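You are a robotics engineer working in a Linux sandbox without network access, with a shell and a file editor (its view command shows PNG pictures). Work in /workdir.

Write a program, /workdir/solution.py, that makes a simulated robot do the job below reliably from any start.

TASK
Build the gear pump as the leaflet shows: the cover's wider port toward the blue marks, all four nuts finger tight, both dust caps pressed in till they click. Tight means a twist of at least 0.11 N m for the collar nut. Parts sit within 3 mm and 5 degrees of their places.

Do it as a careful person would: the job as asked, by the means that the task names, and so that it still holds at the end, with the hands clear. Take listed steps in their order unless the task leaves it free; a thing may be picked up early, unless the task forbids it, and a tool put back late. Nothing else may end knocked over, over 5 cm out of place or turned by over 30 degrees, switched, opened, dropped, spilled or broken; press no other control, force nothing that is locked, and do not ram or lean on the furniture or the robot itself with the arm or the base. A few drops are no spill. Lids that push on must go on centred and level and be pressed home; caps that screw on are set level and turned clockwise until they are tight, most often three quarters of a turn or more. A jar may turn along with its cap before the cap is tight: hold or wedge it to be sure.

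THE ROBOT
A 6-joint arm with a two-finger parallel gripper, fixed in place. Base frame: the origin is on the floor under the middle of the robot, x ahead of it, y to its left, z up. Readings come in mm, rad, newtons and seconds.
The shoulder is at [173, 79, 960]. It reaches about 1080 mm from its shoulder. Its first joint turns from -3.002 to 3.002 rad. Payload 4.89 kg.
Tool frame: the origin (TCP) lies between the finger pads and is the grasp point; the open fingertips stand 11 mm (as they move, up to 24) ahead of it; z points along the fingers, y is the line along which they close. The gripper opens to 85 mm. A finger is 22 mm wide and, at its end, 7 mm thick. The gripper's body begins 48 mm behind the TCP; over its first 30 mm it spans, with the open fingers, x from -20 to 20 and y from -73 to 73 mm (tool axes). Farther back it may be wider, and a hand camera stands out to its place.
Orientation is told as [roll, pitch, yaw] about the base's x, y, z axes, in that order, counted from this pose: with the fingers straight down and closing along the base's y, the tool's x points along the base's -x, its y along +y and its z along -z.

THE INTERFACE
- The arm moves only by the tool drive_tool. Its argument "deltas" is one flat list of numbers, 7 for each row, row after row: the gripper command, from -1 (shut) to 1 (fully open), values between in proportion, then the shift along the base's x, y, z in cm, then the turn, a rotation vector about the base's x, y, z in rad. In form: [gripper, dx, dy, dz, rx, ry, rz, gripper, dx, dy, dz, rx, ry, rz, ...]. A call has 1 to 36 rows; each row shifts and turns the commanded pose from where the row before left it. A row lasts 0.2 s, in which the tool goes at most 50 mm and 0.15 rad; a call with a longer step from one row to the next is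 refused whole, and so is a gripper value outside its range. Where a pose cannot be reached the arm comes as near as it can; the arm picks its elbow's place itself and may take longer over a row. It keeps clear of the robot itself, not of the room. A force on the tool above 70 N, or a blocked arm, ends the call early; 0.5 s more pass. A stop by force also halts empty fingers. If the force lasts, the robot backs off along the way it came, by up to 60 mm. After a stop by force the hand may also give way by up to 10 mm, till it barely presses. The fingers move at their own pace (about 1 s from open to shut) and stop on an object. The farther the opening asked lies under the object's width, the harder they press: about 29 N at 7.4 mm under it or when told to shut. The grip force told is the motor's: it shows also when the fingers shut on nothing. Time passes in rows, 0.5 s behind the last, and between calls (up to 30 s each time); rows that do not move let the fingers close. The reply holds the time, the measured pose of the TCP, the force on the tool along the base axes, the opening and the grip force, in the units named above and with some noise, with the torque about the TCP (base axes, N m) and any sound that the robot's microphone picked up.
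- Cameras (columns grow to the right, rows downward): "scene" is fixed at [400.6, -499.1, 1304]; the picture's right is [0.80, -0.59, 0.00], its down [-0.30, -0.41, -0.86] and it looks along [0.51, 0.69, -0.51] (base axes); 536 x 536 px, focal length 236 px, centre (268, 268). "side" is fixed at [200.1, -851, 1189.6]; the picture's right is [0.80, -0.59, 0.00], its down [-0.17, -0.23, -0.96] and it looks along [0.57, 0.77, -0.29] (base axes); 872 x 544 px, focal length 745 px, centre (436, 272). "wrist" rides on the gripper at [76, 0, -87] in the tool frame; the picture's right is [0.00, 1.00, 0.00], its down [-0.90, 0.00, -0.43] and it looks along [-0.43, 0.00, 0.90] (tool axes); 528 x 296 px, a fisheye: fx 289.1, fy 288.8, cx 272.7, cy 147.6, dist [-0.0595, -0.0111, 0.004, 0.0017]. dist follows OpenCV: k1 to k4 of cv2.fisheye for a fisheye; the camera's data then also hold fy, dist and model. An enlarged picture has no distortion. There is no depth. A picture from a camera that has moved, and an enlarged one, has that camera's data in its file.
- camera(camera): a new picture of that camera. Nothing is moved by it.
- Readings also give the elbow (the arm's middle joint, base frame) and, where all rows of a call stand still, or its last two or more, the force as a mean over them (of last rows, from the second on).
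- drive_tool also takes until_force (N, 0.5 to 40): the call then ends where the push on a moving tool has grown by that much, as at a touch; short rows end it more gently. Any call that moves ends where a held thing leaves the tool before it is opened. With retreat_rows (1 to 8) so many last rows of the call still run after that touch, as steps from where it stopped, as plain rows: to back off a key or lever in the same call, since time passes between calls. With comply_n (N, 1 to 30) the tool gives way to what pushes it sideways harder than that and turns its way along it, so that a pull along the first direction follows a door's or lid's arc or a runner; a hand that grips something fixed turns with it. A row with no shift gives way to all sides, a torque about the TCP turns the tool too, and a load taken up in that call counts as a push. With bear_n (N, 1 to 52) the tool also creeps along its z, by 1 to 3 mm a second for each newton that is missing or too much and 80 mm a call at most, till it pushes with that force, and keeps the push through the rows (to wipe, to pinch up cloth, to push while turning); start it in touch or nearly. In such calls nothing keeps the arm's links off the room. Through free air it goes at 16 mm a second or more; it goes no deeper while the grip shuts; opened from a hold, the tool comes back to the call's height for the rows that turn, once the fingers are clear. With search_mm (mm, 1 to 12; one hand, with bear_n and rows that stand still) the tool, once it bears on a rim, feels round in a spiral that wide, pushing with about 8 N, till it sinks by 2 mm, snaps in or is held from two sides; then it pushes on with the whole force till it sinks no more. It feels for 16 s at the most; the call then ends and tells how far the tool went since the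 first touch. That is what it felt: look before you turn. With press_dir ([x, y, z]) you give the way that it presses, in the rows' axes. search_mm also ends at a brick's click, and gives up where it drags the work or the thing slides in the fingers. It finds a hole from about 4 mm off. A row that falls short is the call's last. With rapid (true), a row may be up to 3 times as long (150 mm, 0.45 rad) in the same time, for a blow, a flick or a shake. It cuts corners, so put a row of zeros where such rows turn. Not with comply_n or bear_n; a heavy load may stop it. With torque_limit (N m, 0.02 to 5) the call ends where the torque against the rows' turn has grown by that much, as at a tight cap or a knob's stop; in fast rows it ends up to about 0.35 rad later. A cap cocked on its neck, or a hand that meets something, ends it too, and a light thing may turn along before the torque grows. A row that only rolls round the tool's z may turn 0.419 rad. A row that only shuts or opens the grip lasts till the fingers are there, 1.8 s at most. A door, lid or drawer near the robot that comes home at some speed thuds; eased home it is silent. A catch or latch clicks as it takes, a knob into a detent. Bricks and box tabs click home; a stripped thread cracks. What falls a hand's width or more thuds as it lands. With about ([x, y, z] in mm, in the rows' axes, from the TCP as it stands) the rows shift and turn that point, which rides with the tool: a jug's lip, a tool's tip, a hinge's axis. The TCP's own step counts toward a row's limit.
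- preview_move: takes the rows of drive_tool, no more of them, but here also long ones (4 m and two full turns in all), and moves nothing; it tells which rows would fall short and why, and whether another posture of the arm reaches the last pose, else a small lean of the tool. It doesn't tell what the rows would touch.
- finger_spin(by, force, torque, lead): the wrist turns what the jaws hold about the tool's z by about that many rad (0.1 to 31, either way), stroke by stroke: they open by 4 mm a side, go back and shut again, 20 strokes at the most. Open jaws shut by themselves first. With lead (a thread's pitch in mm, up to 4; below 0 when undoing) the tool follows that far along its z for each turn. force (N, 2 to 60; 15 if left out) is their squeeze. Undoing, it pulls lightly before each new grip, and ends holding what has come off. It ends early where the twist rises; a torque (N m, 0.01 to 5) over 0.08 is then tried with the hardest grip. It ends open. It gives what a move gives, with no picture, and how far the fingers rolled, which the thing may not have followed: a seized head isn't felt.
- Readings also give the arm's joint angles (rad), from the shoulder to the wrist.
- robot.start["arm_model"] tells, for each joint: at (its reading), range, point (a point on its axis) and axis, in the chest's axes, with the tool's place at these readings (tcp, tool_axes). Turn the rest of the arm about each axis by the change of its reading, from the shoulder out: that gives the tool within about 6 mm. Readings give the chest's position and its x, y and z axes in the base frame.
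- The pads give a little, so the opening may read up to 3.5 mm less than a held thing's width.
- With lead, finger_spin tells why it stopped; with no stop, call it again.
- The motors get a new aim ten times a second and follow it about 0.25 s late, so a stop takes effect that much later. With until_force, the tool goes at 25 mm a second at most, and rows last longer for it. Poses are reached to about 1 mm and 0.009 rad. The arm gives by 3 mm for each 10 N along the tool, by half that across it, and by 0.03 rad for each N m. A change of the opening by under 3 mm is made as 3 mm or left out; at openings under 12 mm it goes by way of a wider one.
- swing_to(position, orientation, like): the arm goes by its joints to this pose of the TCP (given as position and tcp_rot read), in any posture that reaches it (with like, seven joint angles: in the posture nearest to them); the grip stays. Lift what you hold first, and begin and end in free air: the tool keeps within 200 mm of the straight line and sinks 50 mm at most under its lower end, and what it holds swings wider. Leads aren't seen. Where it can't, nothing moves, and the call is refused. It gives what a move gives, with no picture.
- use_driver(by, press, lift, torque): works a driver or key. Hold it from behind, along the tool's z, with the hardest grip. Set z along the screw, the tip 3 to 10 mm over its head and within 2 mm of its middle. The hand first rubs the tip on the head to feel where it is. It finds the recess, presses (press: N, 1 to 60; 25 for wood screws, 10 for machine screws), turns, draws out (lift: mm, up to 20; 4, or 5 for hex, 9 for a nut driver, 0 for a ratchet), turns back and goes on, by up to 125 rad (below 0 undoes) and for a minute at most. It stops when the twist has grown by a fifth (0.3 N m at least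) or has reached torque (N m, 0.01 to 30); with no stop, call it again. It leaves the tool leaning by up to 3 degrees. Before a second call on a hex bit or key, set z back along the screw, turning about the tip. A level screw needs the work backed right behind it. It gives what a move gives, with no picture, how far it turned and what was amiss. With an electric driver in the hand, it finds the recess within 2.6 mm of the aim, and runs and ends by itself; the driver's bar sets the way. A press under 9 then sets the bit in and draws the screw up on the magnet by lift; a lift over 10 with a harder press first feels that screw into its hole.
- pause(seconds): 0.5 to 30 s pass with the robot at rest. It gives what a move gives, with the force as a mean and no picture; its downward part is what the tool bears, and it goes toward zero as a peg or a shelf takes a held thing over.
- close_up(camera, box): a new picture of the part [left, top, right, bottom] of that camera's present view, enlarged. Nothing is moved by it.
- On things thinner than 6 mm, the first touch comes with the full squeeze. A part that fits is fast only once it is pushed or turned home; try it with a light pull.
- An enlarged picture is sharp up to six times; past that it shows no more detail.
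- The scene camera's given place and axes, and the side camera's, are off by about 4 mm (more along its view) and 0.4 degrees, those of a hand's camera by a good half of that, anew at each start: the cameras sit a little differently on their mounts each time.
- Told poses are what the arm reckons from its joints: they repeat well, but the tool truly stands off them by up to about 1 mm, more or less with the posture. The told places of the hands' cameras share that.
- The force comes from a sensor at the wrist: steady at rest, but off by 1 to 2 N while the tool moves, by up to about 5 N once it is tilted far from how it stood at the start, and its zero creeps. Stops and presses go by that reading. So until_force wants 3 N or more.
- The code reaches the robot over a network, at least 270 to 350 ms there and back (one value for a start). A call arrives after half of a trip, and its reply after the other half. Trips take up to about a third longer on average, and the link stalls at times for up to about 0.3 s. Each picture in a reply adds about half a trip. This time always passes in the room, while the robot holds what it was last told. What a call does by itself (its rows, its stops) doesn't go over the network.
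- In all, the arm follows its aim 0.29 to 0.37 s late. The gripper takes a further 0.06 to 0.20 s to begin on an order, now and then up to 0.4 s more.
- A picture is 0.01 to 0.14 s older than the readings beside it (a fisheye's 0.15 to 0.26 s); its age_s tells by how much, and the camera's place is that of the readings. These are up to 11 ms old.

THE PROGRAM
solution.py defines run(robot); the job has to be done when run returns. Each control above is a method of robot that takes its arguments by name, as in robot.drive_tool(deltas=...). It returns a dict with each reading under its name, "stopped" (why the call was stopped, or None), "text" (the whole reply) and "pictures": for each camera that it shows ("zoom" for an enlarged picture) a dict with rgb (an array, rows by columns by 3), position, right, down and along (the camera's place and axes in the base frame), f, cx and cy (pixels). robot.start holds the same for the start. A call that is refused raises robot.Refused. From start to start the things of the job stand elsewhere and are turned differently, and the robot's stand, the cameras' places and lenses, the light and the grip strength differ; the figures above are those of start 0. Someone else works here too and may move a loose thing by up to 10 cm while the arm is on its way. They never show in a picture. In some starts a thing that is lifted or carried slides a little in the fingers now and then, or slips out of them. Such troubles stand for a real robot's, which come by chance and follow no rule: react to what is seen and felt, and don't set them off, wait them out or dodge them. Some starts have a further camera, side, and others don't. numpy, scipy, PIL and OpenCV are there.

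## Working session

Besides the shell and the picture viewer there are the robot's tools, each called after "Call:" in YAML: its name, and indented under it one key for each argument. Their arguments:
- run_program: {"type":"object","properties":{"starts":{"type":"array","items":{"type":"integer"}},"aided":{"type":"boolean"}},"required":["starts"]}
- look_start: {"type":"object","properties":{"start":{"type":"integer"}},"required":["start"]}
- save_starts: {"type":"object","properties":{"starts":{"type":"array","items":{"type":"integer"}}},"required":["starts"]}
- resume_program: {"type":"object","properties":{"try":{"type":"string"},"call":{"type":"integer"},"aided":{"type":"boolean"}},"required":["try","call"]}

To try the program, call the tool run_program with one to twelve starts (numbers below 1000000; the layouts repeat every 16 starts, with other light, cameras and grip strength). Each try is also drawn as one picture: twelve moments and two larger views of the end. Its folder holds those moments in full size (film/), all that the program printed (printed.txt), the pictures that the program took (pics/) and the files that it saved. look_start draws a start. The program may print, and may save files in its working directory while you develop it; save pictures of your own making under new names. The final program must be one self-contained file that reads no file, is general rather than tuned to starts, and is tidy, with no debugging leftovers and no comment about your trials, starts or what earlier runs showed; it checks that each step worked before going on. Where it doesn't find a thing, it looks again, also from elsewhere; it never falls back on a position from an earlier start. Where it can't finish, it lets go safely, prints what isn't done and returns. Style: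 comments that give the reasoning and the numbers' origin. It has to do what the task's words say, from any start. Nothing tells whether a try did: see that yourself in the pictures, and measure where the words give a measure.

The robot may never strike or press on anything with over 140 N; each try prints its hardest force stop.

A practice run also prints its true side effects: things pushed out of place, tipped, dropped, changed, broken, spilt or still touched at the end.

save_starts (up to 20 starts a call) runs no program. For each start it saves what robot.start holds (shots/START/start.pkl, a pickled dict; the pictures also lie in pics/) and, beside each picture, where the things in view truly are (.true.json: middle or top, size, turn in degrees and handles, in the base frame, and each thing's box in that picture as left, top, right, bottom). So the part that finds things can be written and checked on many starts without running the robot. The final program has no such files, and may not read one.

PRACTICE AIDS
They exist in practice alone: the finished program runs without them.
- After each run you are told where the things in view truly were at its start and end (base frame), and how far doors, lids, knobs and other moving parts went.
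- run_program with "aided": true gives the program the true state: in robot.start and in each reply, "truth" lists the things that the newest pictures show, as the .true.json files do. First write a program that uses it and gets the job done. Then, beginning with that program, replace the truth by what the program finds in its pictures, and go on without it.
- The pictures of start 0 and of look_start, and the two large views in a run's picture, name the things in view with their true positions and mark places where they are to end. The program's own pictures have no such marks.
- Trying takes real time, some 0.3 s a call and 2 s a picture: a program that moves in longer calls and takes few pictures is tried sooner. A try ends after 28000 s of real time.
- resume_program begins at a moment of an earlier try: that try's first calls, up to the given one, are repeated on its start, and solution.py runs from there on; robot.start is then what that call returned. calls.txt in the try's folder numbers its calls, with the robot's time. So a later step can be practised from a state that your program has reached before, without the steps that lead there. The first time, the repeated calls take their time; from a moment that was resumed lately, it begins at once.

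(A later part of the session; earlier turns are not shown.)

```bash
cd /workdir; cat src/e_scene.py
```

```text
# ------------------------------------------------------------------------------------ the bench

class Grid:
    """Square cells over the part of the bench that the arm can reach."""
    CELL = 2.0

    def __init__(self, low, high):
        self.low, self.size = np.array(low[:2]), tuple(((high - low)[:2] / self.CELL).astype(int))

    def blank(self, kind=np.uint8):
        return np.zeros(self.size[::-1], kind)

    def cells(self, points):
        cells = np.round((points[..., :2] - self.low) / self.CELL).astype(int)
        return np.clip(cells, 0, np.array(self.size) - 1)

    def point(self, cell, z=BENCH):
        return np.r_[self.low + self.CELL * np.array(cell), z]

    def spread(self, view, image, z):
        """What a picture without distortion shows of each cell, were the bench at height z."""
        lens = np.array([[view.focal[0], 0, view.centre[0]], [0, view.focal[1], view.centre[1]], [0, 0, 1]])
        plane = np.c_[self.CELL * X, self.CELL * Y, self.point((0, 0), z) - view.eye]
        return cv2.warpPerspective(image, lens @ view.frame[:3, :3].T @ plane, self.size,
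                                   flags=cv2.INTER_NEAREST | cv2.WARP_INVERSE_MAP)


def resting(kind, rest, point, yaw):
    return pose((point[0], point[1], BENCH), turn(Z * yaw)) @ kind.rests[rest]


def yaws(kind, rest, step):
    """The turns on the bench that give different looks, so spaced that no edge moves over `step` mm."""
    period = kind.period if rest != "lying" else np.pi if kind.reversible else 2 * np.pi
    reach = length(kind.shape.half) if rest != "lying" else kind.shape.radius
    return np.linspace(0, period, max(1, int(np.ceil(period * reach / step))), endpoint=False)


def slack(kind, rest, shift, yaw):
    """The spread of a fit for a thing that keeps its height and tilt."""
    return [shift, shift, 0.3, 0, 0, yaw if kind.period or rest in ("lying", "askew") else 0]


def best_views(thing, views, solids, count=3, apart=False):
    """The nearest pictures that show most of the thing; with `apart`, from well different sides."""
    rays = np.array([view.eye - thing.middle for view in views])
    worth = np.array([view.shows(thing.points(60), solids) ** 3 for view in views]) / length(rays)
    chosen = []
    while len(chosen) < count and worth.max() > 0:
        k = worth.argmax()
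        chosen.append(views[k])
        worth *= [np.clip(angle_between(ray, rays[k]) / 0.6, 0.1, 1) if apart else 1 for ray in rays]
        worth[k] = 0
    return chosen


def likeness(thing, views, solids):
    """How well a thing's silhouette fills a patch of its own colour with green all round it."""
    inner, outer = np.zeros(6), np.zeros(6)
    for view in views:
        scale = view.scale(thing.middle)
        near = [other for other in solids if length(other.middle - thing.middle) < 200]
        unknown = ~view.silhouette([block for other in near for block in other.blocks], 2 + scale)
        ring = view.silhouette(thing.blocks, 3 + 4 * scale) & ~view.silhouette(thing.blocks, 2 + scale)
        inner += np.bincount(view.colours[view.silhouette(thing.blocks, 0) & unknown], minlength=6)
        outer += np.bincount(view.colours[ring & unknown], minlength=6)
    if inner[GREEN:].sum() < 30:  # it stands in or before a known thing, where only its edges can tell
        return 0.8
    inner, outer = inner / inner[GREEN:].sum(), outer / max(outer[GREEN:].sum(), 1)
    # Steel walls mirror the bench, and a hull takes in the gaps of teeth: up to 40 % of it may be green.
    filled = min(1, (1 - inner[GREEN]) / (0.6 if thing.kind.colour == GREY else 0.95))
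    return max(0, filled - outer[GREY:].sum()) * min(1, inner[thing.kind.colour] / 0.35)


class Survey:
    """Tells from a set of pictures what lies where on the bench, the large things first."""

    def __init__(self, views, grid, known=()):
        self.views, self.grid, self.things = views, grid, []
        self.colours = [view.colours.copy() for view in views]
        self.shares = {}
        green = cv2.erode((self.share(0)[GREEN] > 0.5).astype(np.uint8), disc(8))
        self.top = grid.blank()
        if green.any():
            cv2.fillConvexPoly(self.top, cv2.convexHull(cv2.findNonZero(green)), 1)
        # No part is 130 mm wide: where so much is not green, there is the leaflet or the floor.
        self.elsewhere = cv2.morphologyEx((self.share(0)[GREEN] < 0.3).astype(np.uint8), cv2.MORPH_OPEN, disc(32))
        for _ in range(2):  # back into the corners that the opening has rounded
            self.elsewhere = cv2.dilate(self.elsewhere, disc(7)) & (self.share(0)[GREEN] < 0.3)
        self.bench = self.top & (1 - cv2.dilate(self.elsewhere, disc(1)))
        for thing in known:
            self.accept(thing)

    def share(self, height):
        """For each colour and cell, the share of the pictures that show it there at that height."""
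        if height not in self.shares:
            votes = np.zeros((6, *self.grid.size[::-1]), np.uint8)
            for view, colours in zip(self.views, self.colours):
                votes += self.grid.spread(view, colours, BENCH + height) == np.arange(6)[:, None, None]
            self.shares[height] = votes / np.maximum(votes[GREEN:].sum(axis=0), 1).astype(np.float32)
        return self.shares[height]

    def accept(self, thing):
        """From now on the thing's pixels are explained and speak for nothing else."""
        self.things.append(thing)
        self.shares = {}
        for view, colours in zip(self.views, self.colours):
            colours[view.silhouette(thing.blocks, 2)] = UNSEEN

    def hints(self, kind, rest, count):
        """Places and turns where a patch of the kind's size and colour stands out from the green."""
        body = carry(kind.rests[rest], kind.shape.filling)
        # Steel walls mirror the bench, so the patch is sought at the top of the highest wide section.
        layers = np.arange(0, body[:, 2].max(), 5) + 5
        sections = [body[(body[:, 2] < z) & (body[:, 2] > z - 7)] for z in layers]
        sizes = np.array([len(np.unique(np.round(section[:, :2] / 3), axis=0)) for section in sections])
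        k = np.flatnonzero(sizes >= 0.7 * sizes.max())[-1]
        body, share = sections[k], self.share(min(layers[k], np.round(body[:, 2].max() / 5) * 5))
        patches = (0.25 * share[GREY:].sum(axis=0) + 0.75 * share[kind.colour]) * self.bench
        coarse = max(1, int(kind.shape.half.min() / 11))  # cells to one: large things need less detail
        patches, cell = cv2.blur(patches, (coarse, coarse))[::coarse, ::coarse], coarse * Grid.CELL
        half = int(length(body[:, :2]).max() / cell) + 6
        best, best_yaw = np.zeros_like(patches), np.zeros_like(patches)
        for yaw in yaws(kind, rest, 9):
            inner = np.zeros((2 * half + 1,) * 2, np.float32)
            cells = np.round(body @ turn(Z * yaw).T / cell).astype(int) + half
            inner[cells[:, 1], cells[:, 0]] = 1
            inner = cv2.morphologyEx(inner, cv2.MORPH_CLOSE, disc(1))
            ring = cv2.dilate(inner, disc(5)) - cv2.dilate(inner, disc(2))
            score = cv2.filter2D(patches, -1, inner / inner.sum() - ring / ring.sum())
            best_yaw[score > best] = yaw
            best = np.maximum(best, score)
        for _ in range(count):
            _, score, _, at = cv2.minMaxLoc(best)
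            if score < 0.27:
                return
            cv2.circle(best, at, int(length(body[:, :2]).max() / cell * 0.7) + 3, 0, -1)
            yield resting(kind, rest, self.grid.point(coarse * np.array(at)), best_yaw[at[::-1]])

    def examine(self, kind, rest, frame, count=3):
        """The thing that best fits the pictures near a hint, from the best `count` of them."""
        views = best_views(Thing(kind, frame), self.views, self.things, count)
        if not views:
            return Thing(kind, frame, rest)
        return recognise(kind, rest, frame, views, 5 + kind.shape.radius / 4, self.things)

    def find(self, wanted, rests=("standing",), count=3, spare=3):
        """Accept the best fitting things, up to the wanted number of each kind, from `spare` hints more."""
        found = [self.examine(kind, rest, frame, count) for kind, number in wanted.items() if number
                 for rest in rests if rest in kind.rests for frame in self.hints(kind, rest, number + spare)]
        for thing in sorted(found, key=lambda thing: -thing.support):
            if thing.support > 0.45 and wanted[thing.kind] and not any(overlap(thing, t) for t in self.things):
                wanted = {**wanted, thing.kind: wanted[thing.kind] - 1}
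                self.accept(thing)

    def clutter(self, foot):
        """Corners of blocks that enclose what is no known thing, such as the leaflet and the tin."""
        def patches(mask):
            for edge in cv2.findContours(mask, cv2.RETR_EXTERNAL, cv2.CHAIN_APPROX_SIMPLE)[0]:
                corners = np.array([self.grid.point(c) for c in cv2.boxPoints(cv2.minAreaRect(edge))])
                yield corners, *sorted(np.diff(corners[:3], axis=0), key=length)

        taken = (self.share(4)[GREY:].sum(axis=0) > 0.7) * cv2.erode(self.top, disc(3))
        taken = cv2.morphologyEx(taken, cv2.MORPH_OPEN, disc(2))
        # Few things stand taller than they are wide.
        blocks = [corners + Z * (length(short) + 8) for corners, short, _ in patches(taken * (1 - self.elsewhere))]
        for corners, short, long in patches(cv2.morphologyEx(taken * self.elsewhere, cv2.MORPH_OPEN, disc(10))):
            if length(long) < 280:
                blocks.append(corners + Z * 140)
                continue
            # Only the leaflet is this long.  It leans away from the arm and rises 1.3 mm to the mm.
            back = short / length(short) * np.sign(short @ (corners[0] - foot))
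            front = corners[np.argsort(corners @ back)[:2]]
            blocks += [np.vstack([front + back * (depth - 3), front + back * (depth + 10)])
                       + Z * (15 + 1.4 * (depth + 10)) for depth in range(0, 170, 10)]
        return blocks


def overlap(thing, other):
    points = carry(inverse(other.frame) @ thing.frame, thing.shape.filling)
    same = other.kind is not FIXTURE and length(thing.middle - other.middle) < 8
    return same or other.shape.contains(points).mean() > 0.15


def recognise(kind, rest, frame, views, reach, solids):
    """Search the first picture within `reach` of a pose, then fit the best finds to all pictures."""
    period = kind.period if rest != "lying" else 2 * np.pi
    turns = yaws(kind, rest, 2.5)
    if period >= np.pi:  # a long thing's direction is known, but not which end is which
        turns = turns[np.abs(wrap(turns, np.pi)) < 0.25]
    middle = carry(frame, kind.shape.middle)
    frames = [nudged(frame, np.r_[0, 0, 0, Z * yaw], middle) for yaw in turns]
    found = [Thing(kind, frame, rest)]
    for _, frame in views[0].search(kind.shape, frames, reach, solids):
        frame, support = fit(kind.shape, frame, views, slack(kind, rest, 3, 0.08), solids)
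        found.append(Thing(kind, frame, rest, support))
    best = max(found, key=lambda thing: thing.support)
    if len(views) > 1:  # far pictures disagree by up to 1 mm, so each judges the pose that suits it best
        best.support = np.mean([fit(kind.shape, best.frame, [view], slack(kind, rest, 0.7, 0), solids,
                                    reaches=(1.2, 0.7))[1] for view in views])
    best.edges, best.support = best.support, np.sqrt(best.support * likeness(best, views, solids))
    return best


class Hunt:
    """Finds a part, however it lies, by what has changed between pictures from the same places."""
    CELL = 2.5

    def __init__(self, kind, solids):
        self.kind, self.solids, self.views, self.evidence = kind, solids, [], []
        self.body = kind.shape.filling[RANDOM.choice(len(kind.shape.filling), 70)] - kind.shape.middle
        points = np.vstack([carry(thing.frame, thing.shape.filling) for thing in solids])
        self.low = points.min(axis=0) - 2 * self.CELL
        cells = ((points - self.low) / self.CELL).astype(int)
        self.taken = np.zeros(cells.max(axis=0) + 2, bool)
        self.taken[tuple(cells.T)] = True

    def compare(self, view, old, then):
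        """Weigh how each pixel speaks for the part.  `then` lists the things known in the old picture."""
        def cover(things, border=2.0):
            return view.silhouette([block for thing in things for block in thing.blocks], border)

        gone, come = [t for t in then if t not in self.solids], [t for t in self.solids if t not in then]
        known = cover(self.solids)
        fresh = np.maximum(view.changes(old), cover(gone) & ~known)
        fresh *= np.select([view.colours == self.kind.colour, view.colours == GREEN], [1.0, 0.15], 0.6)
        # A known thing also changes with the shadows and mirror images of what has come or gone.
        fresh[known & (cover(gone, 30) | cover(come, 30) & (view.colours == GREY))] *= 0.35
        fresh[cover(come) | (view.colours == UNSEEN)] = 0
        # Less its surroundings, so that a patch counts only if it is of the part's size.
        wide = 1.5 * self.kind.shape.half.min() * view.scale(view.onto(view.centre, BENCH + DECK))
        fresh = fresh.astype(np.float32)
        self.evidence.append(cv2.GaussianBlur(fresh, (0, 0), 1.5) - cv2.blur(fresh, (int(4 * wide),) * 2))
        self.views.append(view)

    def within(self, points):
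        """Which of the points lie in a known thing."""
        cells = np.clip(((points - self.low) / self.CELL).astype(int), 0, np.array(self.taken.shape) - 1)
        return self.taken[tuple(cells.T)].T

    def worth(self, points):
        """For each row of points, the mean evidence in the pictures that show it.  None may be in a thing."""
        total, count = 0, 0.7
        for view, evidence in zip(self.views, self.evidence):
            pixels = view.project(points)
            total, count = total + view.sample(evidence, pixels), count + view.inside(pixels)
        return total / count - (self.within(points) | (points[..., 2] < BENCH))

    def fills(self, middles, axes):
        """How well the part explains the evidence in each pose.  The lower ones are the likelier."""
        return self.worth(self.body @ axes.transpose(0, 2, 1) + middles[:, None]).mean(axis=1) \
            - 0.001 * (middles[:, 2] - BENCH)

    def guesses(self, places):
        """Poses, the best first: random ones at the likeliest places climb, while the worst drop out."""
        shape = self.kind.shape
        middles = places.reshape(-1, 3)[RANDOM.choice(np.argsort(self.worth(places), axis=None)[-1000:], 2000)]
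        axes = Rotation.from_quat(RANDOM.normal(size=(2000, 4))).as_matrix()
        for size in np.geomspace(0.5, 0.015, 36):
            tries = max(5, 1500 // len(axes))
            steps = RANDOM.normal(0, size, (tries, len(axes), 6)) * (np.arange(tries) > 0)[:, None, None]
            middles = (middles + steps[..., :3] * shape.radius / 2).reshape(-1, 3)
            axes = (turn(steps[..., 3:].reshape(-1, 3)).reshape(tries, -1, 3, 3) @ axes).reshape(-1, 3, 3)
            scores = self.fills(middles, axes).reshape(tries, -1)
            keep = np.argsort(-scores.max(axis=0))[:max(int(0.8 * scores.shape[1]), 24)]
            keep += scores.argmax(axis=0)[keep] * scores.shape[1]
            middles, axes = middles[keep], axes[keep]
        return [pose(middle - turned @ shape.middle, turned) for middle, turned in zip(middles, axes)]

    def judged(self, thing):
        fill = self.fills(thing.middle[None], thing.frame[None, :3, :3])[0]
        thing.support = np.sqrt(max(fill, 0) * thing.edges)
        return thing

    def find(self, places):
        """The part as it best fits both the evidence and the pictures' edges."""
        kind, shape, frames = self.kind, self.kind.shape, self.guesses(places)
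        views = best_views(Thing(kind, frames[0]), self.views, self.solids, 4, apart=True)
        if not views:
            return Thing(kind, frames[0])

        def fitted(frame, state):
            frame = nudged(frame, state, carry(frame, shape.middle), frame[:3, :3])
            frame, edges = fit(shape, frame, views, [3, 3, 3, 0.2, 0.2, 0.2], self.solids,
                               reaches=np.geomspace(1 + shape.radius / 10, 0.8, 6))
            return self.judged(Thing(kind, frame, "askew", edges))

        # A silhouette hardly tells one end from the other, nor a gear's teeth from its gaps.
        flips = [np.r_[0, 0, 0, v] for v in (0 * X, np.pi * X, Z * min(kind.period / 2, np.pi), np.pi * Y)]
        found = [fitted(frame, flips[k % 4]) for k, frame in enumerate(frames)]
        for count in (3, 2):
            found = sorted(found, key=lambda thing: -thing.support)[:count]
            found += [fitted(thing.frame, flip + RANDOM.normal(0, 1, 6) * np.repeat([1, 1.5 / shape.radius], 3))
                      for thing in found for flip in flips + flips[:1] * 2]
        best = max(found, key=lambda thing: thing.support)
        rested = [recognise(kind, rest, resting(kind, rest, best.middle, yaw), views, 10, self.solids)
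                  for rest in kind.rests for yaw in np.arange(0, 3, 0.45 if rest == "lying" or kind in PLATES else 3)]
        rested = max(map(self.judged, rested), key=lambda thing: thing.support)
        # A plain rest has less freedom to fit; with nothing near to lean on, it is all but certain.
        leans = self.within(best.points(100)[:, None] + lattice((-4, -4, -4), (4, 4, 0), 4)).any()
        return best if best.support > rested.support * (1.1 if leans else 1.5) else rested


def room(clouds, blocks, cell, enough, radius=0.0):
    """For each cloud of points or balls, the mm it keeps from the blocks (at most `enough`); -1 if it touches.

    A block counts from the bench up to its highest corner, so the way straight up is as clear.
    """
    result = np.full(len(clouds), -1.0)
    low = clouds[..., :2].min(axis=(0, 1)) - enough - radius
    size = ((clouds[..., :2].max(axis=(0, 1)) + enough + radius - low) / cell).astype(int) + 2
    heights = np.zeros(size[::-1], np.float32)
    for block in sorted(blocks, key=lambda block: block[:, 2].max()):
        corners = cv2.convexHull(np.round((block[:, :2] - low) / cell * 8).astype(np.int32))
        cv2.fillConvexPoly(heights, corners, float(block[:, 2].max()), shift=3)
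    if radius:
        ticks = np.arange(-(radius // cell), radius // cell + 1) * cell
        rise = radius ** 2 - ticks ** 2 - ticks[:, None] ** 2
        heights = grey_dilation(heights, footprint=rise >= 0, structure=np.sqrt(np.abs(rise)))
    column, row = np.round((clouds[..., :2] - low) / cell).astype(int).transpose(2, 0, 1)
    free = clouds[..., 2].min(axis=1) > BENCH
    for step in range(int(enough / cell) + 1):
        free &= (clouds[..., 2] > heights[row, column] + 0.3 * step * cell).all(axis=1)
        result[free] = step * cell
        heights = cv2.dilate(heights, np.ones((3, 3), np.uint8) if step % 2 else disc(1))
    return result
```

```bash
cd /workdir; cat src/d_arm.py src/f_cell.py
```

```text
# ------------------------------------------------------------------------------------------ arm

FINGERS_DOWN = np.diag([-1.0, 1.0, -1.0])
FULL_OPENING = 85.0
LINK_RADIUS = 62.0  # of the forearm and the wrist, with the 6 mm that the arm's model may be off


def hand_axes(yaw, tilt=0.0):
    """Fingers down, the camera looking toward `yaw`; a tilt swings the fingertips that way."""
    return turn(Z * yaw) @ turn(-Y * tilt) @ FINGERS_DOWN


def fingertip(opening):
    """How far the fingertips stand ahead of the TCP: they ride on links of 57 mm."""
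    return np.sqrt(57.15 ** 2 - (opening / 2 - 5) ** 2) - 32.5


def hand_boxes(opening):
    """The hand as boxes in the tool frame, measured on pictures of it from two sides.

    The last three, the two cameras' housings and the gripper's base, are out of the camera's view.
    """
    y, z = opening / 2, fingertip(opening)
    finger = [((-11, y, z - 38), (11, y + 6.8, z)),  # pad
              ((-7.5, y + 6.8, z - 38), (7.5, y + 14.5, z - 6)),  # its back
              ((-14, y, z - 60), (14, y + 18, z - 38)),  # knuckles
              ((-14, y + 18, z - 60), (14, y + 34, z - 44)),
              ((-19.5, 0, z - 78), (19.5, min(y + 44, 73), z - 60)),  # links
              ((-19.5, 0, -105), (19.5, 73, z - 78))]
    other = [((a[0], -b[1], a[2]), (b[0], -a[1], b[2])) for a, b in finger]
    return np.array(finger + other + [((-20, -25, -105), (20, 25, -48)), ((-57, -20, -122), (-30, 20, -84)),
                                      ((38, -16, -125), (101, 16, -84)), ((-38, -38, -150), (38, 38, -104))])


class Kinematics:
    """The arm's joints as the robot describes them, for many postures at once."""

    def __init__(self, start):
        model = start["arm_model"]
        chest = pose(start["chest position"], np.array(start["chest axes"]).T)
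        self.at, self.limits = np.array(model["at"]), np.array(model["range"])
        self.points = carry(chest, model["point"])
        self.axes = np.array(model["axis"]) @ chest[:3, :3].T
        self.tool = chest @ pose(model["tcp"], np.array(model["tool_axes"]).T)
        self.foot = np.r_[self.points[0, :2], BENCH]

    def forward(self, joints):
        """Tool poses, and each joint's point and axis."""
        moved = np.tile(np.eye(4), (len(joints), 1, 1))
        points, axes = [], []
        for point, axis, angle in zip(self.points, self.axes, (joints - self.at).T):
            points.append(moved[:, :3, :3] @ point + moved[:, :3, 3])
            axes.append(moved[:, :3, :3] @ axis)
            step = np.tile(np.eye(4), (len(joints), 1, 1))
            step[:, :3, :3] = turn(angle[:, None] * axis)
            step[:, :3, 3] = point - step[:, :3, :3] @ point
            moved = moved @ step
        return moved @ self.tool, np.stack(points, 1), np.stack(axes, 1)

    def swivel(self, tools):
        """How far the hand is turned from having its camera on the side of the arm."""
        return wrap(heading(tools[..., :3, 1].T) - np.pi / 2 - heading((tools[..., :3, 3] - self.foot).T))

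    def solve(self, tools):
        """Joint angles in the starting posture's family, and which of the poses they reach."""
        tools = np.asarray(tools)
        joints = np.tile(self.at, (len(tools), 1))
        joints[:, 0] += wrap(heading((tools[:, :3, 3] - self.points[0]).T)
                             - heading(self.tool[:3, 3] - self.points[0]))
        for _ in range(40):
            now, points, axes = self.forward(joints)
            twist = Rotation.from_matrix(tools[:, :3, :3] @ now[:, :3, :3].transpose(0, 2, 1)).as_rotvec()
            error = np.c_[tools[:, :3, 3] - now[:, :3, 3], 200 * twist]
            if np.abs(error).max() < 0.2:
                break
            slopes = np.concatenate([np.cross(axes, now[:, None, :3, 3] - points), 200 * axes], -1)
            step = np.linalg.solve(slopes @ slopes.transpose(0, 2, 1) + 25 * np.eye(7),
                                   slopes @ error[..., None])[..., 0]
            joints += step / np.maximum(1, np.abs(step).max(1, keepdims=True) / 0.4)
            joints[:, 6] = wrap(joints[:, 6])
            joints[:, 3] = np.maximum(joints[:, 3], 0.16)  # a stretched elbow has no reach to spare
        inside = (joints >= self.limits[:, 0] - 1e-6) & (joints <= self.limits[:, 1] + 1e-6)
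        # Well short of half a turn, there is no doubt which way round the wrist has to turn back.
        return joints, (length(error) < 1.5) & inside.all(1) & (np.abs([joints[:, 6], self.swivel(tools)]) < 2.7).all(0)

    def spines(self, tools):
        """Points along the axes of the forearm and the wrist's links at each pose, and which poses are reached."""
        joints, reached = self.solve(tools)
        points = self.forward(joints)[1]
        # The last link runs 100 mm along the tool's z to the wrist's corner.
        bends = [points[:, 6], points[:, 6] - 100 * tools[:, :3, 2], points[:, 5], points[:, 4], points[:, 3]]
        return np.hstack([np.linspace(a, b, 20, axis=1) for a, b in zip(bends, bends[1:])]), reached


class Arm:
    """Moves by poses rather than rows, and takes pictures with the hand camera."""

    def __init__(self, robot):
        self.robot, self.kinematics, self.heard = robot, Kinematics(robot.start), []
        self.read(robot.start)
        self.aim, self.asked, self.foot = self.tool, FULL_OPENING, self.kinematics.foot
        self.lens = robot.start["pictures"]["wrist"]
        self.mount = inverse(self.tool) @ self.told(self.lens)

    @staticmethod
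    def told(picture):
        axes = Rotation.from_matrix(np.c_[picture["right"], picture["down"], picture["along"]])
        return pose(picture["position"], axes.as_matrix())

    def read(self, reply):
        self.reply = reply
        self.tool = pose(reply["position"],
                         Rotation.from_euler("xyz", reply["tcp_rot"]).as_matrix() @ FINGERS_DOWN)
        self.force, self.opening = np.array(reply["ft_force"]), reply["gripper_width"]
        self.heard += [line for line in reply["text"].splitlines() if line.startswith("heard")]
        return reply

    @property
    def holds(self):
        """The motor also pulls when the fingers are shut on nothing."""
        return self.reply["gripper_force"] > 4 and self.opening > 1.5

    def go(self, *goals, opening=None, stride=40.0, swing=0.12, rest=0, **options):
        """Straight through the goals, `stride` mm a row.  False if the move was cut short."""
        self.asked = self.asked if opening is None else float(np.clip(opening, 0, FULL_OPENING))
        grip = 2 * self.asked / FULL_OPENING - 1
        rows = []
        for goal in goals:
            shift, twist = goal[:3, 3] - self.aim[:3, 3], turn_vector(goal @ inverse(self.aim))
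            count = int(np.ceil(max(length(shift) / stride, length(twist) / swing, 1)))
            # The robot rounds each row to 0.1 mm; rounding the running sum keeps that from adding up.
            path = np.round(np.linspace(0 * shift, shift, count + 1), 1)
            twist = np.round(twist / count, 4)
            rows += [[grip, *(step / 10), *twist] for step in np.diff(path, axis=0)]
            self.aim = pose(self.aim[:3, 3] + path[-1], turn(twist * count) @ self.aim[:3, :3])
        rows += [[grip, 0, 0, 0, 0, 0, 0]] * rest
        for k in range(0, len(rows), 36):
            reply = self.read(self.robot.drive_tool(deltas=np.ravel(rows[k:k + 36]).tolist(), **options))
            if reply["stopped"] or "out of reach" in reply["text"] or "leant on" in reply["text"]:
                self.aim = self.tool
                return False
        if "bear_n" in options:
            self.aim = self.tool
        return True

    def trim_aim(self):
        """In free air the tool is where it was aimed, to 0.3 mm; what is left tells how far the count is off."""
        off = np.r_[self.tool[:3, 3] - self.aim[:3, 3], turn_vector(self.tool @ inverse(self.aim))]
        self.aim = nudged(self.aim, off * (0.3 if length(off) < 1.2 else 1), self.aim[:3, 3])

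    def spin(self, **options):
        """Turn a nut stroke by stroke.  True if the twist rose to the torque asked for."""
        reply = self.read(self.robot.finger_spin(**options))
        self.aim, self.asked = self.tool, self.opening
        return "rose to the torque" in (reply["stopped"] or "")

    def zoom(self, box):
        picture = self.robot.close_up(camera="wrist", box=[float(x) for x in box])["pictures"]["zoom"]
        return View({**picture, "box": box}, self.tool, self.mount, hand_boxes(self.opening)[:-3])

    def picture(self, point, radius):
        """The hand camera's view, enlarged to `radius` mm around a point."""
        wide = View(self.lens, self.tool, self.mount)
        # Below 88 px across, six times enlarged, there is no more detail.
        half = np.clip(radius * wide.scale(point), 44, 130)
        middle = np.clip(wide.project(point), half, wide.size - half)
        return self.zoom(np.r_[middle - half, middle + half])


# ------------------------------------------------------------------- knowing the bench, moving

class Trouble(Exception):
    """A step did not go as planned.  The text says what was seen or felt; `thing` is now in doubt."""

    def __init__(self, text, thing=None):
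        super().__init__(text)
        self.thing = thing


class Missing(Trouble):
    """A part is nowhere to be seen."""


class Cell:
    """The arm, and what it knows of the bench."""

    def __init__(self, robot):
        self.robot, self.arm = robot, Arm(robot)
        self.grid = Grid(self.arm.foot - (150, 1150, 0), self.arm.foot + 1200)
        self.fixture, self.rack, self.bench = None, None, None
        self.loose, self.built, self.clutter = [], [], []
        self.held = None  # a thing with its pose in the tool frame
        self.memory = []  # pictures, each with the things that were known to be there
        self.surveys = 0

    def solids(self, *without):
        return [t for t in (self.fixture, self.rack, *self.built, *self.loose) if t and t not in without]

    def bulk(self, tools, opening):
        """Points on the hand and on the held part at each pose."""
        points = [lattice(low, high, 4 if high[2] > -20 else 7) for low, high in hand_boxes(opening)]
        points = np.vstack(points + ([self.held.points(400)] if self.held else []))
        return points @ tools[:, :3, :3].transpose(0, 2, 1) + tools[:, None, :3, 3]

    def room(self, tools, opening, without=(), cell=1.0, enough=8):
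        """The room that the arm and its load keep at each pose; -1 if they touch, -2 if out of reach."""
        tools, result = np.asarray(tools), np.full(len(tools), -2.0)
        spines, reached = self.arm.kinematics.spines(tools) if len(tools) else (None, result > 0)
        if reached.any():
            blocks = self.clutter + [block for thing in self.solids(*without) for block in thing.blocks]
            result[reached] = np.minimum(room(self.bulk(tools[reached], opening), blocks, cell, enough),
                                         room(spines[reached], blocks, 6, enough + 5, LINK_RADIUS))
        return result

    def outward(self, frame):
        return heading(frame[:3, 3] - self.arm.foot)

    def arc(self, start, end):
        """Poses between two, round the arm's foot, so that the wrist never passes its end stop."""
        def polar(tool):
            yaw = self.outward(tool) + self.arm.kinematics.swivel(tool)
            return np.r_[self.outward(tool), length((tool[:3, 3] - self.arm.foot)[:2]), tool[2, 3], yaw,
                         turn_vector(hand_axes(yaw).T @ tool[:3, :3])]
        a, b = polar(start), polar(end)
        count = int(np.ceil(max(length(end[:3, 3] - start[:3, 3]) / 36, length((b - a)[3:]) / 0.11, 1)))
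        return [pose(self.arm.foot + level(p[0]) * p[1] + Z * (p[2] - BENCH), hand_axes(p[3]) @ turn(p[4:]))
                for p in np.linspace(a, b, count + 1)]

    def within_reach(self, tools):
        """The poses, each drawn toward the arm as far as it takes to reach it."""
        tools = np.array(tools)
        for _ in range(25):
            short = ~self.arm.kinematics.solve(tools)[1]
            if not short.any():
                break
            tools[short, :3, 3] -= [8 * level(self.outward(tool)) for tool in tools[short]]
        return tools

    def travel(self, goal, opening=None):
        """Up, across at a height that clears everything by 16 mm, and down to the goal."""
        arm = self.arm
        width = arm.opening if opening is None else max(opening, arm.opening)
        ends = np.array([arm.aim, goal])
        way = self.arc(arm.aim, shifted(goal, Z * (arm.aim[2, 3] - goal[2, 3])))

        def across(heights):
            return self.within_reach([shifted(tool, Z * (z - tool[2, 3])) for tool, z in zip(way, heights)])

        # Any loose thing may have been moved into the way, so the tallest one sets the least height.
        tallest = max([25] + [thing.top - BENCH for thing in self.loose if thing.on_bench])
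        hang = (ends[:, 2, 3] - self.bulk(ends, width)[..., 2].min(axis=1)).max()
        heights = np.full(len(way), BENCH + tallest + 12 + hang)
        heights[[0, -1]] = np.maximum(heights[0], ends[:, 2, 3])
        for lift in (15, 15, 15, 20, 20, 25, 30, 40, 50, 0):
            # A part is carried low and at half speed, so that it does not fly far should it slip.
            path = across(maximum_filter1d(heights, 3 if self.held else 2 * len(way) + 1))
            blocked = self.room(path, width, cell=4, enough=16) < 16
            if not blocked.any():
                break
            heights[blocked] = path[blocked, 2, 3] + lift
        # The arm follows late and cuts corners, so it gets a row's rest at each.
        self.move(path[0], *path, path[-1], goal, opening=opening, stride=22 if self.held else 40, rest=1)
        arm.trim_aim()

    def move(self, *goals, **options):
        if not self.arm.go(*goals, **options):
            raise Trouble(f"a move ended early: {self.arm.reply['stopped'] or 'the arm did not get there'}")

    def vantage(self, point, distance, swivel, slant, tilt=0.0):
        """The pose that shows a point from `distance`, `slant` off the vertical."""
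        yaw = heading(point - self.arm.foot) + swivel
        axes = hand_axes(yaw, tilt)
        eye = point + distance * (Z * np.cos(slant) - level(yaw) * np.sin(slant))
        return pose(eye - axes @ self.arm.mount[:3, 3], axes)

    def overview(self):
        """Pictures of all the bench in reach, from three rings of places 480 mm over it."""
        arm, scene = self.arm, self.robot.start["pictures"]["scene"]
        scene = View(scene, arm.told(scene))

        def on_bench(point):
            pixels = scene.project(point + lattice((-120, -120, 0), (120, 120, 0), 20))
            pixels = pixels[scene.inside(pixels)].astype(int)
            return (scene.colours[pixels[:, 1], pixels[:, 0]] == GREEN).sum() > 40

        views = []
        for radius, step, tilt in ((350, 0.6, 0.0), (550, 0.45, 0.0), (730, 0.37, 0.1)):
            # Each new survey stands between the places of the last, to see what those had hidden.
            bearings = [a for a in (np.arange(-6, 7) + 0.5 * (self.surveys % 2)) * step
                        if abs(a) < 2.3 and on_bench(arm.foot + level(a) * (radius + 150))]
            if bearings and self.outward(arm.aim) > np.mean(bearings):
                bearings.reverse()
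            for bearing in bearings:
                axes = hand_axes(bearing, tilt)
                eye = arm.foot + level(bearing) * radius + Z * 480
                self.travel(pose(eye - axes @ arm.mount[:3, 3], axes), opening=0)
                # Two halves, short of the corners where the fisheye shows little detail.
                views += [arm.zoom(np.array(box) * np.tile(arm.lens["rgb"].shape[1::-1], 2))
                          for box in ((0.18, 0.02, 0.55, 0.68), (0.48, 0.02, 0.85, 0.68))]
        self.surveys += 1
        return views

    def calibrate(self, guess):
        """Measure the fixture and how the camera truly sits on the hand.  Returns the pictures."""
        arm, shape, middle = self.arm, FIXTURE.shape, guess.frame[:3, 3]
        tools = [self.vantage(middle, 270, *way) for way in (
            (-1.3, 0.3), (-0.7, 0.05, -0.3), (-0.7, 0.75, 0.4), (0, 0.3), (0.7, 0.75, 0.4), (0.7, 0.05, -0.3), (1.3, 0.3))]
        views, matches = [], []
        for tool, spare in zip(tools, self.room(tools, 0, cell=4, enough=24)):
            if spare >= 24:
                self.travel(tool)
                view = arm.picture(middle - Z * 10, 110)
                frame = view.search(shape, [guess.frame], 10, best=1)[0][1]
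                frame, support = fit(shape, frame, [view], [3, 3, 3, 0.01, 0.01, 0.02])
                if support > 0.45:
                    views.append(view)
                    matches.append(view.match(shape, frame, 0.8))
        if len(views) < 3:
            raise Missing("the fixture is not plain to see from close by")

        def misses(state):
            for view in views:
                view.frame = view.tool @ arm.mount @ pose(state[6:9], turn(state[9:]))
            placed = nudged(guess.frame, state, middle)
            return np.concatenate([view.misses(placed, found) for view, found in zip(views, matches)])

        state, spread = np.zeros(12), np.array([5, 5, 0.3, 0, 0, 0.03, 2, 2, 2, 0.006, 0.006, 0.006])
        for tolerance in (10, 3, 1, 0.6):
            state = settle(misses, np.concatenate([m[3] for m in matches]), state, spread, tolerance)
        arm.mount = arm.mount @ pose(state[6:9], turn(state[9:]))
        self.fixture = Thing(FIXTURE, nudged(guess.frame, state, middle))
        return views

    def add_parts(self, survey, wanted):
        """Add to the loose parts what the survey shows of the missing ones."""
        def missing(kind):
            return wanted[kind] - sum(thing.kind is kind and thing not in self.built for thing in survey.things)

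        for kind, x, foot in RACK_HOLES if self.rack else ():
            frame = self.rack.frame @ pose((x, 0, foot))
            if missing(kind) and not any(overlap(Thing(kind, frame), thing) for thing in self.loose):
                thing = survey.examine(kind, "standing", frame)
                if thing.edges > 0.28:  # against wood only the edges tell; an empty hole gives under 0.2
                    survey.accept(thing)
        for group in (PLATES, SHAFTS, (NARROW, NUT, BLUE_CAP, RED_CAP), (PIN,)):
            usual = ("standing",) if group is PLATES else ("standing", "lying")
            for rests, spare in ((usual, 3), (usual, 12), (("inverted",), 6)):
                survey.find({kind: missing(kind) for kind in group}, rests, spare=spare)
        self.loose = [thing for thing in survey.things if thing.kind.width and thing not in self.built]

    def survey(self, wanted):
        """Find the loose parts anew: `wanted` tells how many there are of each kind."""
        views, near = self.overview(), []
        if not self.fixture:
            first = Survey(views, self.grid)
            first.find({FIXTURE: 1}, count=1)
            if not first.things:
                raise Missing("the fixture is not to be seen")
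            self.clutter = first.clutter(self.arm.foot) + first.things[0].blocks
            near = self.calibrate(first.things[0])
            for view in views + near:
                view.frame = view.tool @ self.arm.mount
        survey = Survey(views, self.grid, [self.fixture, *self.built])
        survey.find({RACK: 1})
        self.rack, self.loose = next((thing for thing in survey.things if thing.kind is RACK), None), []
        self.add_parts(survey, wanted)
        self.bench = survey.bench
        self.clutter = survey.clutter(self.arm.foot) + [carry(self.fixture.frame, bolt) for bolt in BOLTS]
        self.memory = self.memory or [(view, self.solids()) for view in views + near]

    def remember_pump(self):
        """Keep and return pictures of the pump as it now stands, to tell later what has fallen onto it."""
        top = self.fixture.frame[:3, 3] + Z * 45
        self.memory = [(view, things) for view, things in self.memory if not set(things) & set(self.built)]
        tools = [self.vantage(top, 240, *way) for way in ((-1.1, 0.4), (0, 0.3), (1.1, 0.4))]
        for tool in self.within_reach(tools):
            self.travel(tool, opening=0)
            self.memory.append((self.arm.picture(top, 80), self.solids()))
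        return [view for view, _ in self.memory[-len(tools):]]

    def seek(self, kind, place, reach):
        """Add the part to the loose ones if it is found within `reach` of a place."""
        place, span, hunt = np.r_[place[:2], BENCH], np.array([reach, reach, 0]), Hunt(kind, self.solids())
        for old, things in self.memory:
            if old.inside(old.project(place + lattice(-span / 2, span / 2, 40))).sum() > 3:
                if length(self.arm.aim[:3, 3] - old.tool[:3, 3]) > 2:
                    self.travel(old.tool, opening=0)
                hunt.compare(self.arm.zoom(old.picture["box"]), old, things)
        if not hunt.views:
            return False
        # It may lie as high as the studs' tips, but is likelier to lie low.
        places = place + span * RANDOM.uniform(-1, 1, (400, 1000, 3))
        places[..., 2] += (DECK + STUD_TOP + 15) * RANDOM.random((400, 1000)) ** 2
        thing = hunt.find(places)
        if thing.support > 0.25:  # pictures in which nothing has changed give under 0.15
            self.loose.append(thing)
        return thing in self.loose
```

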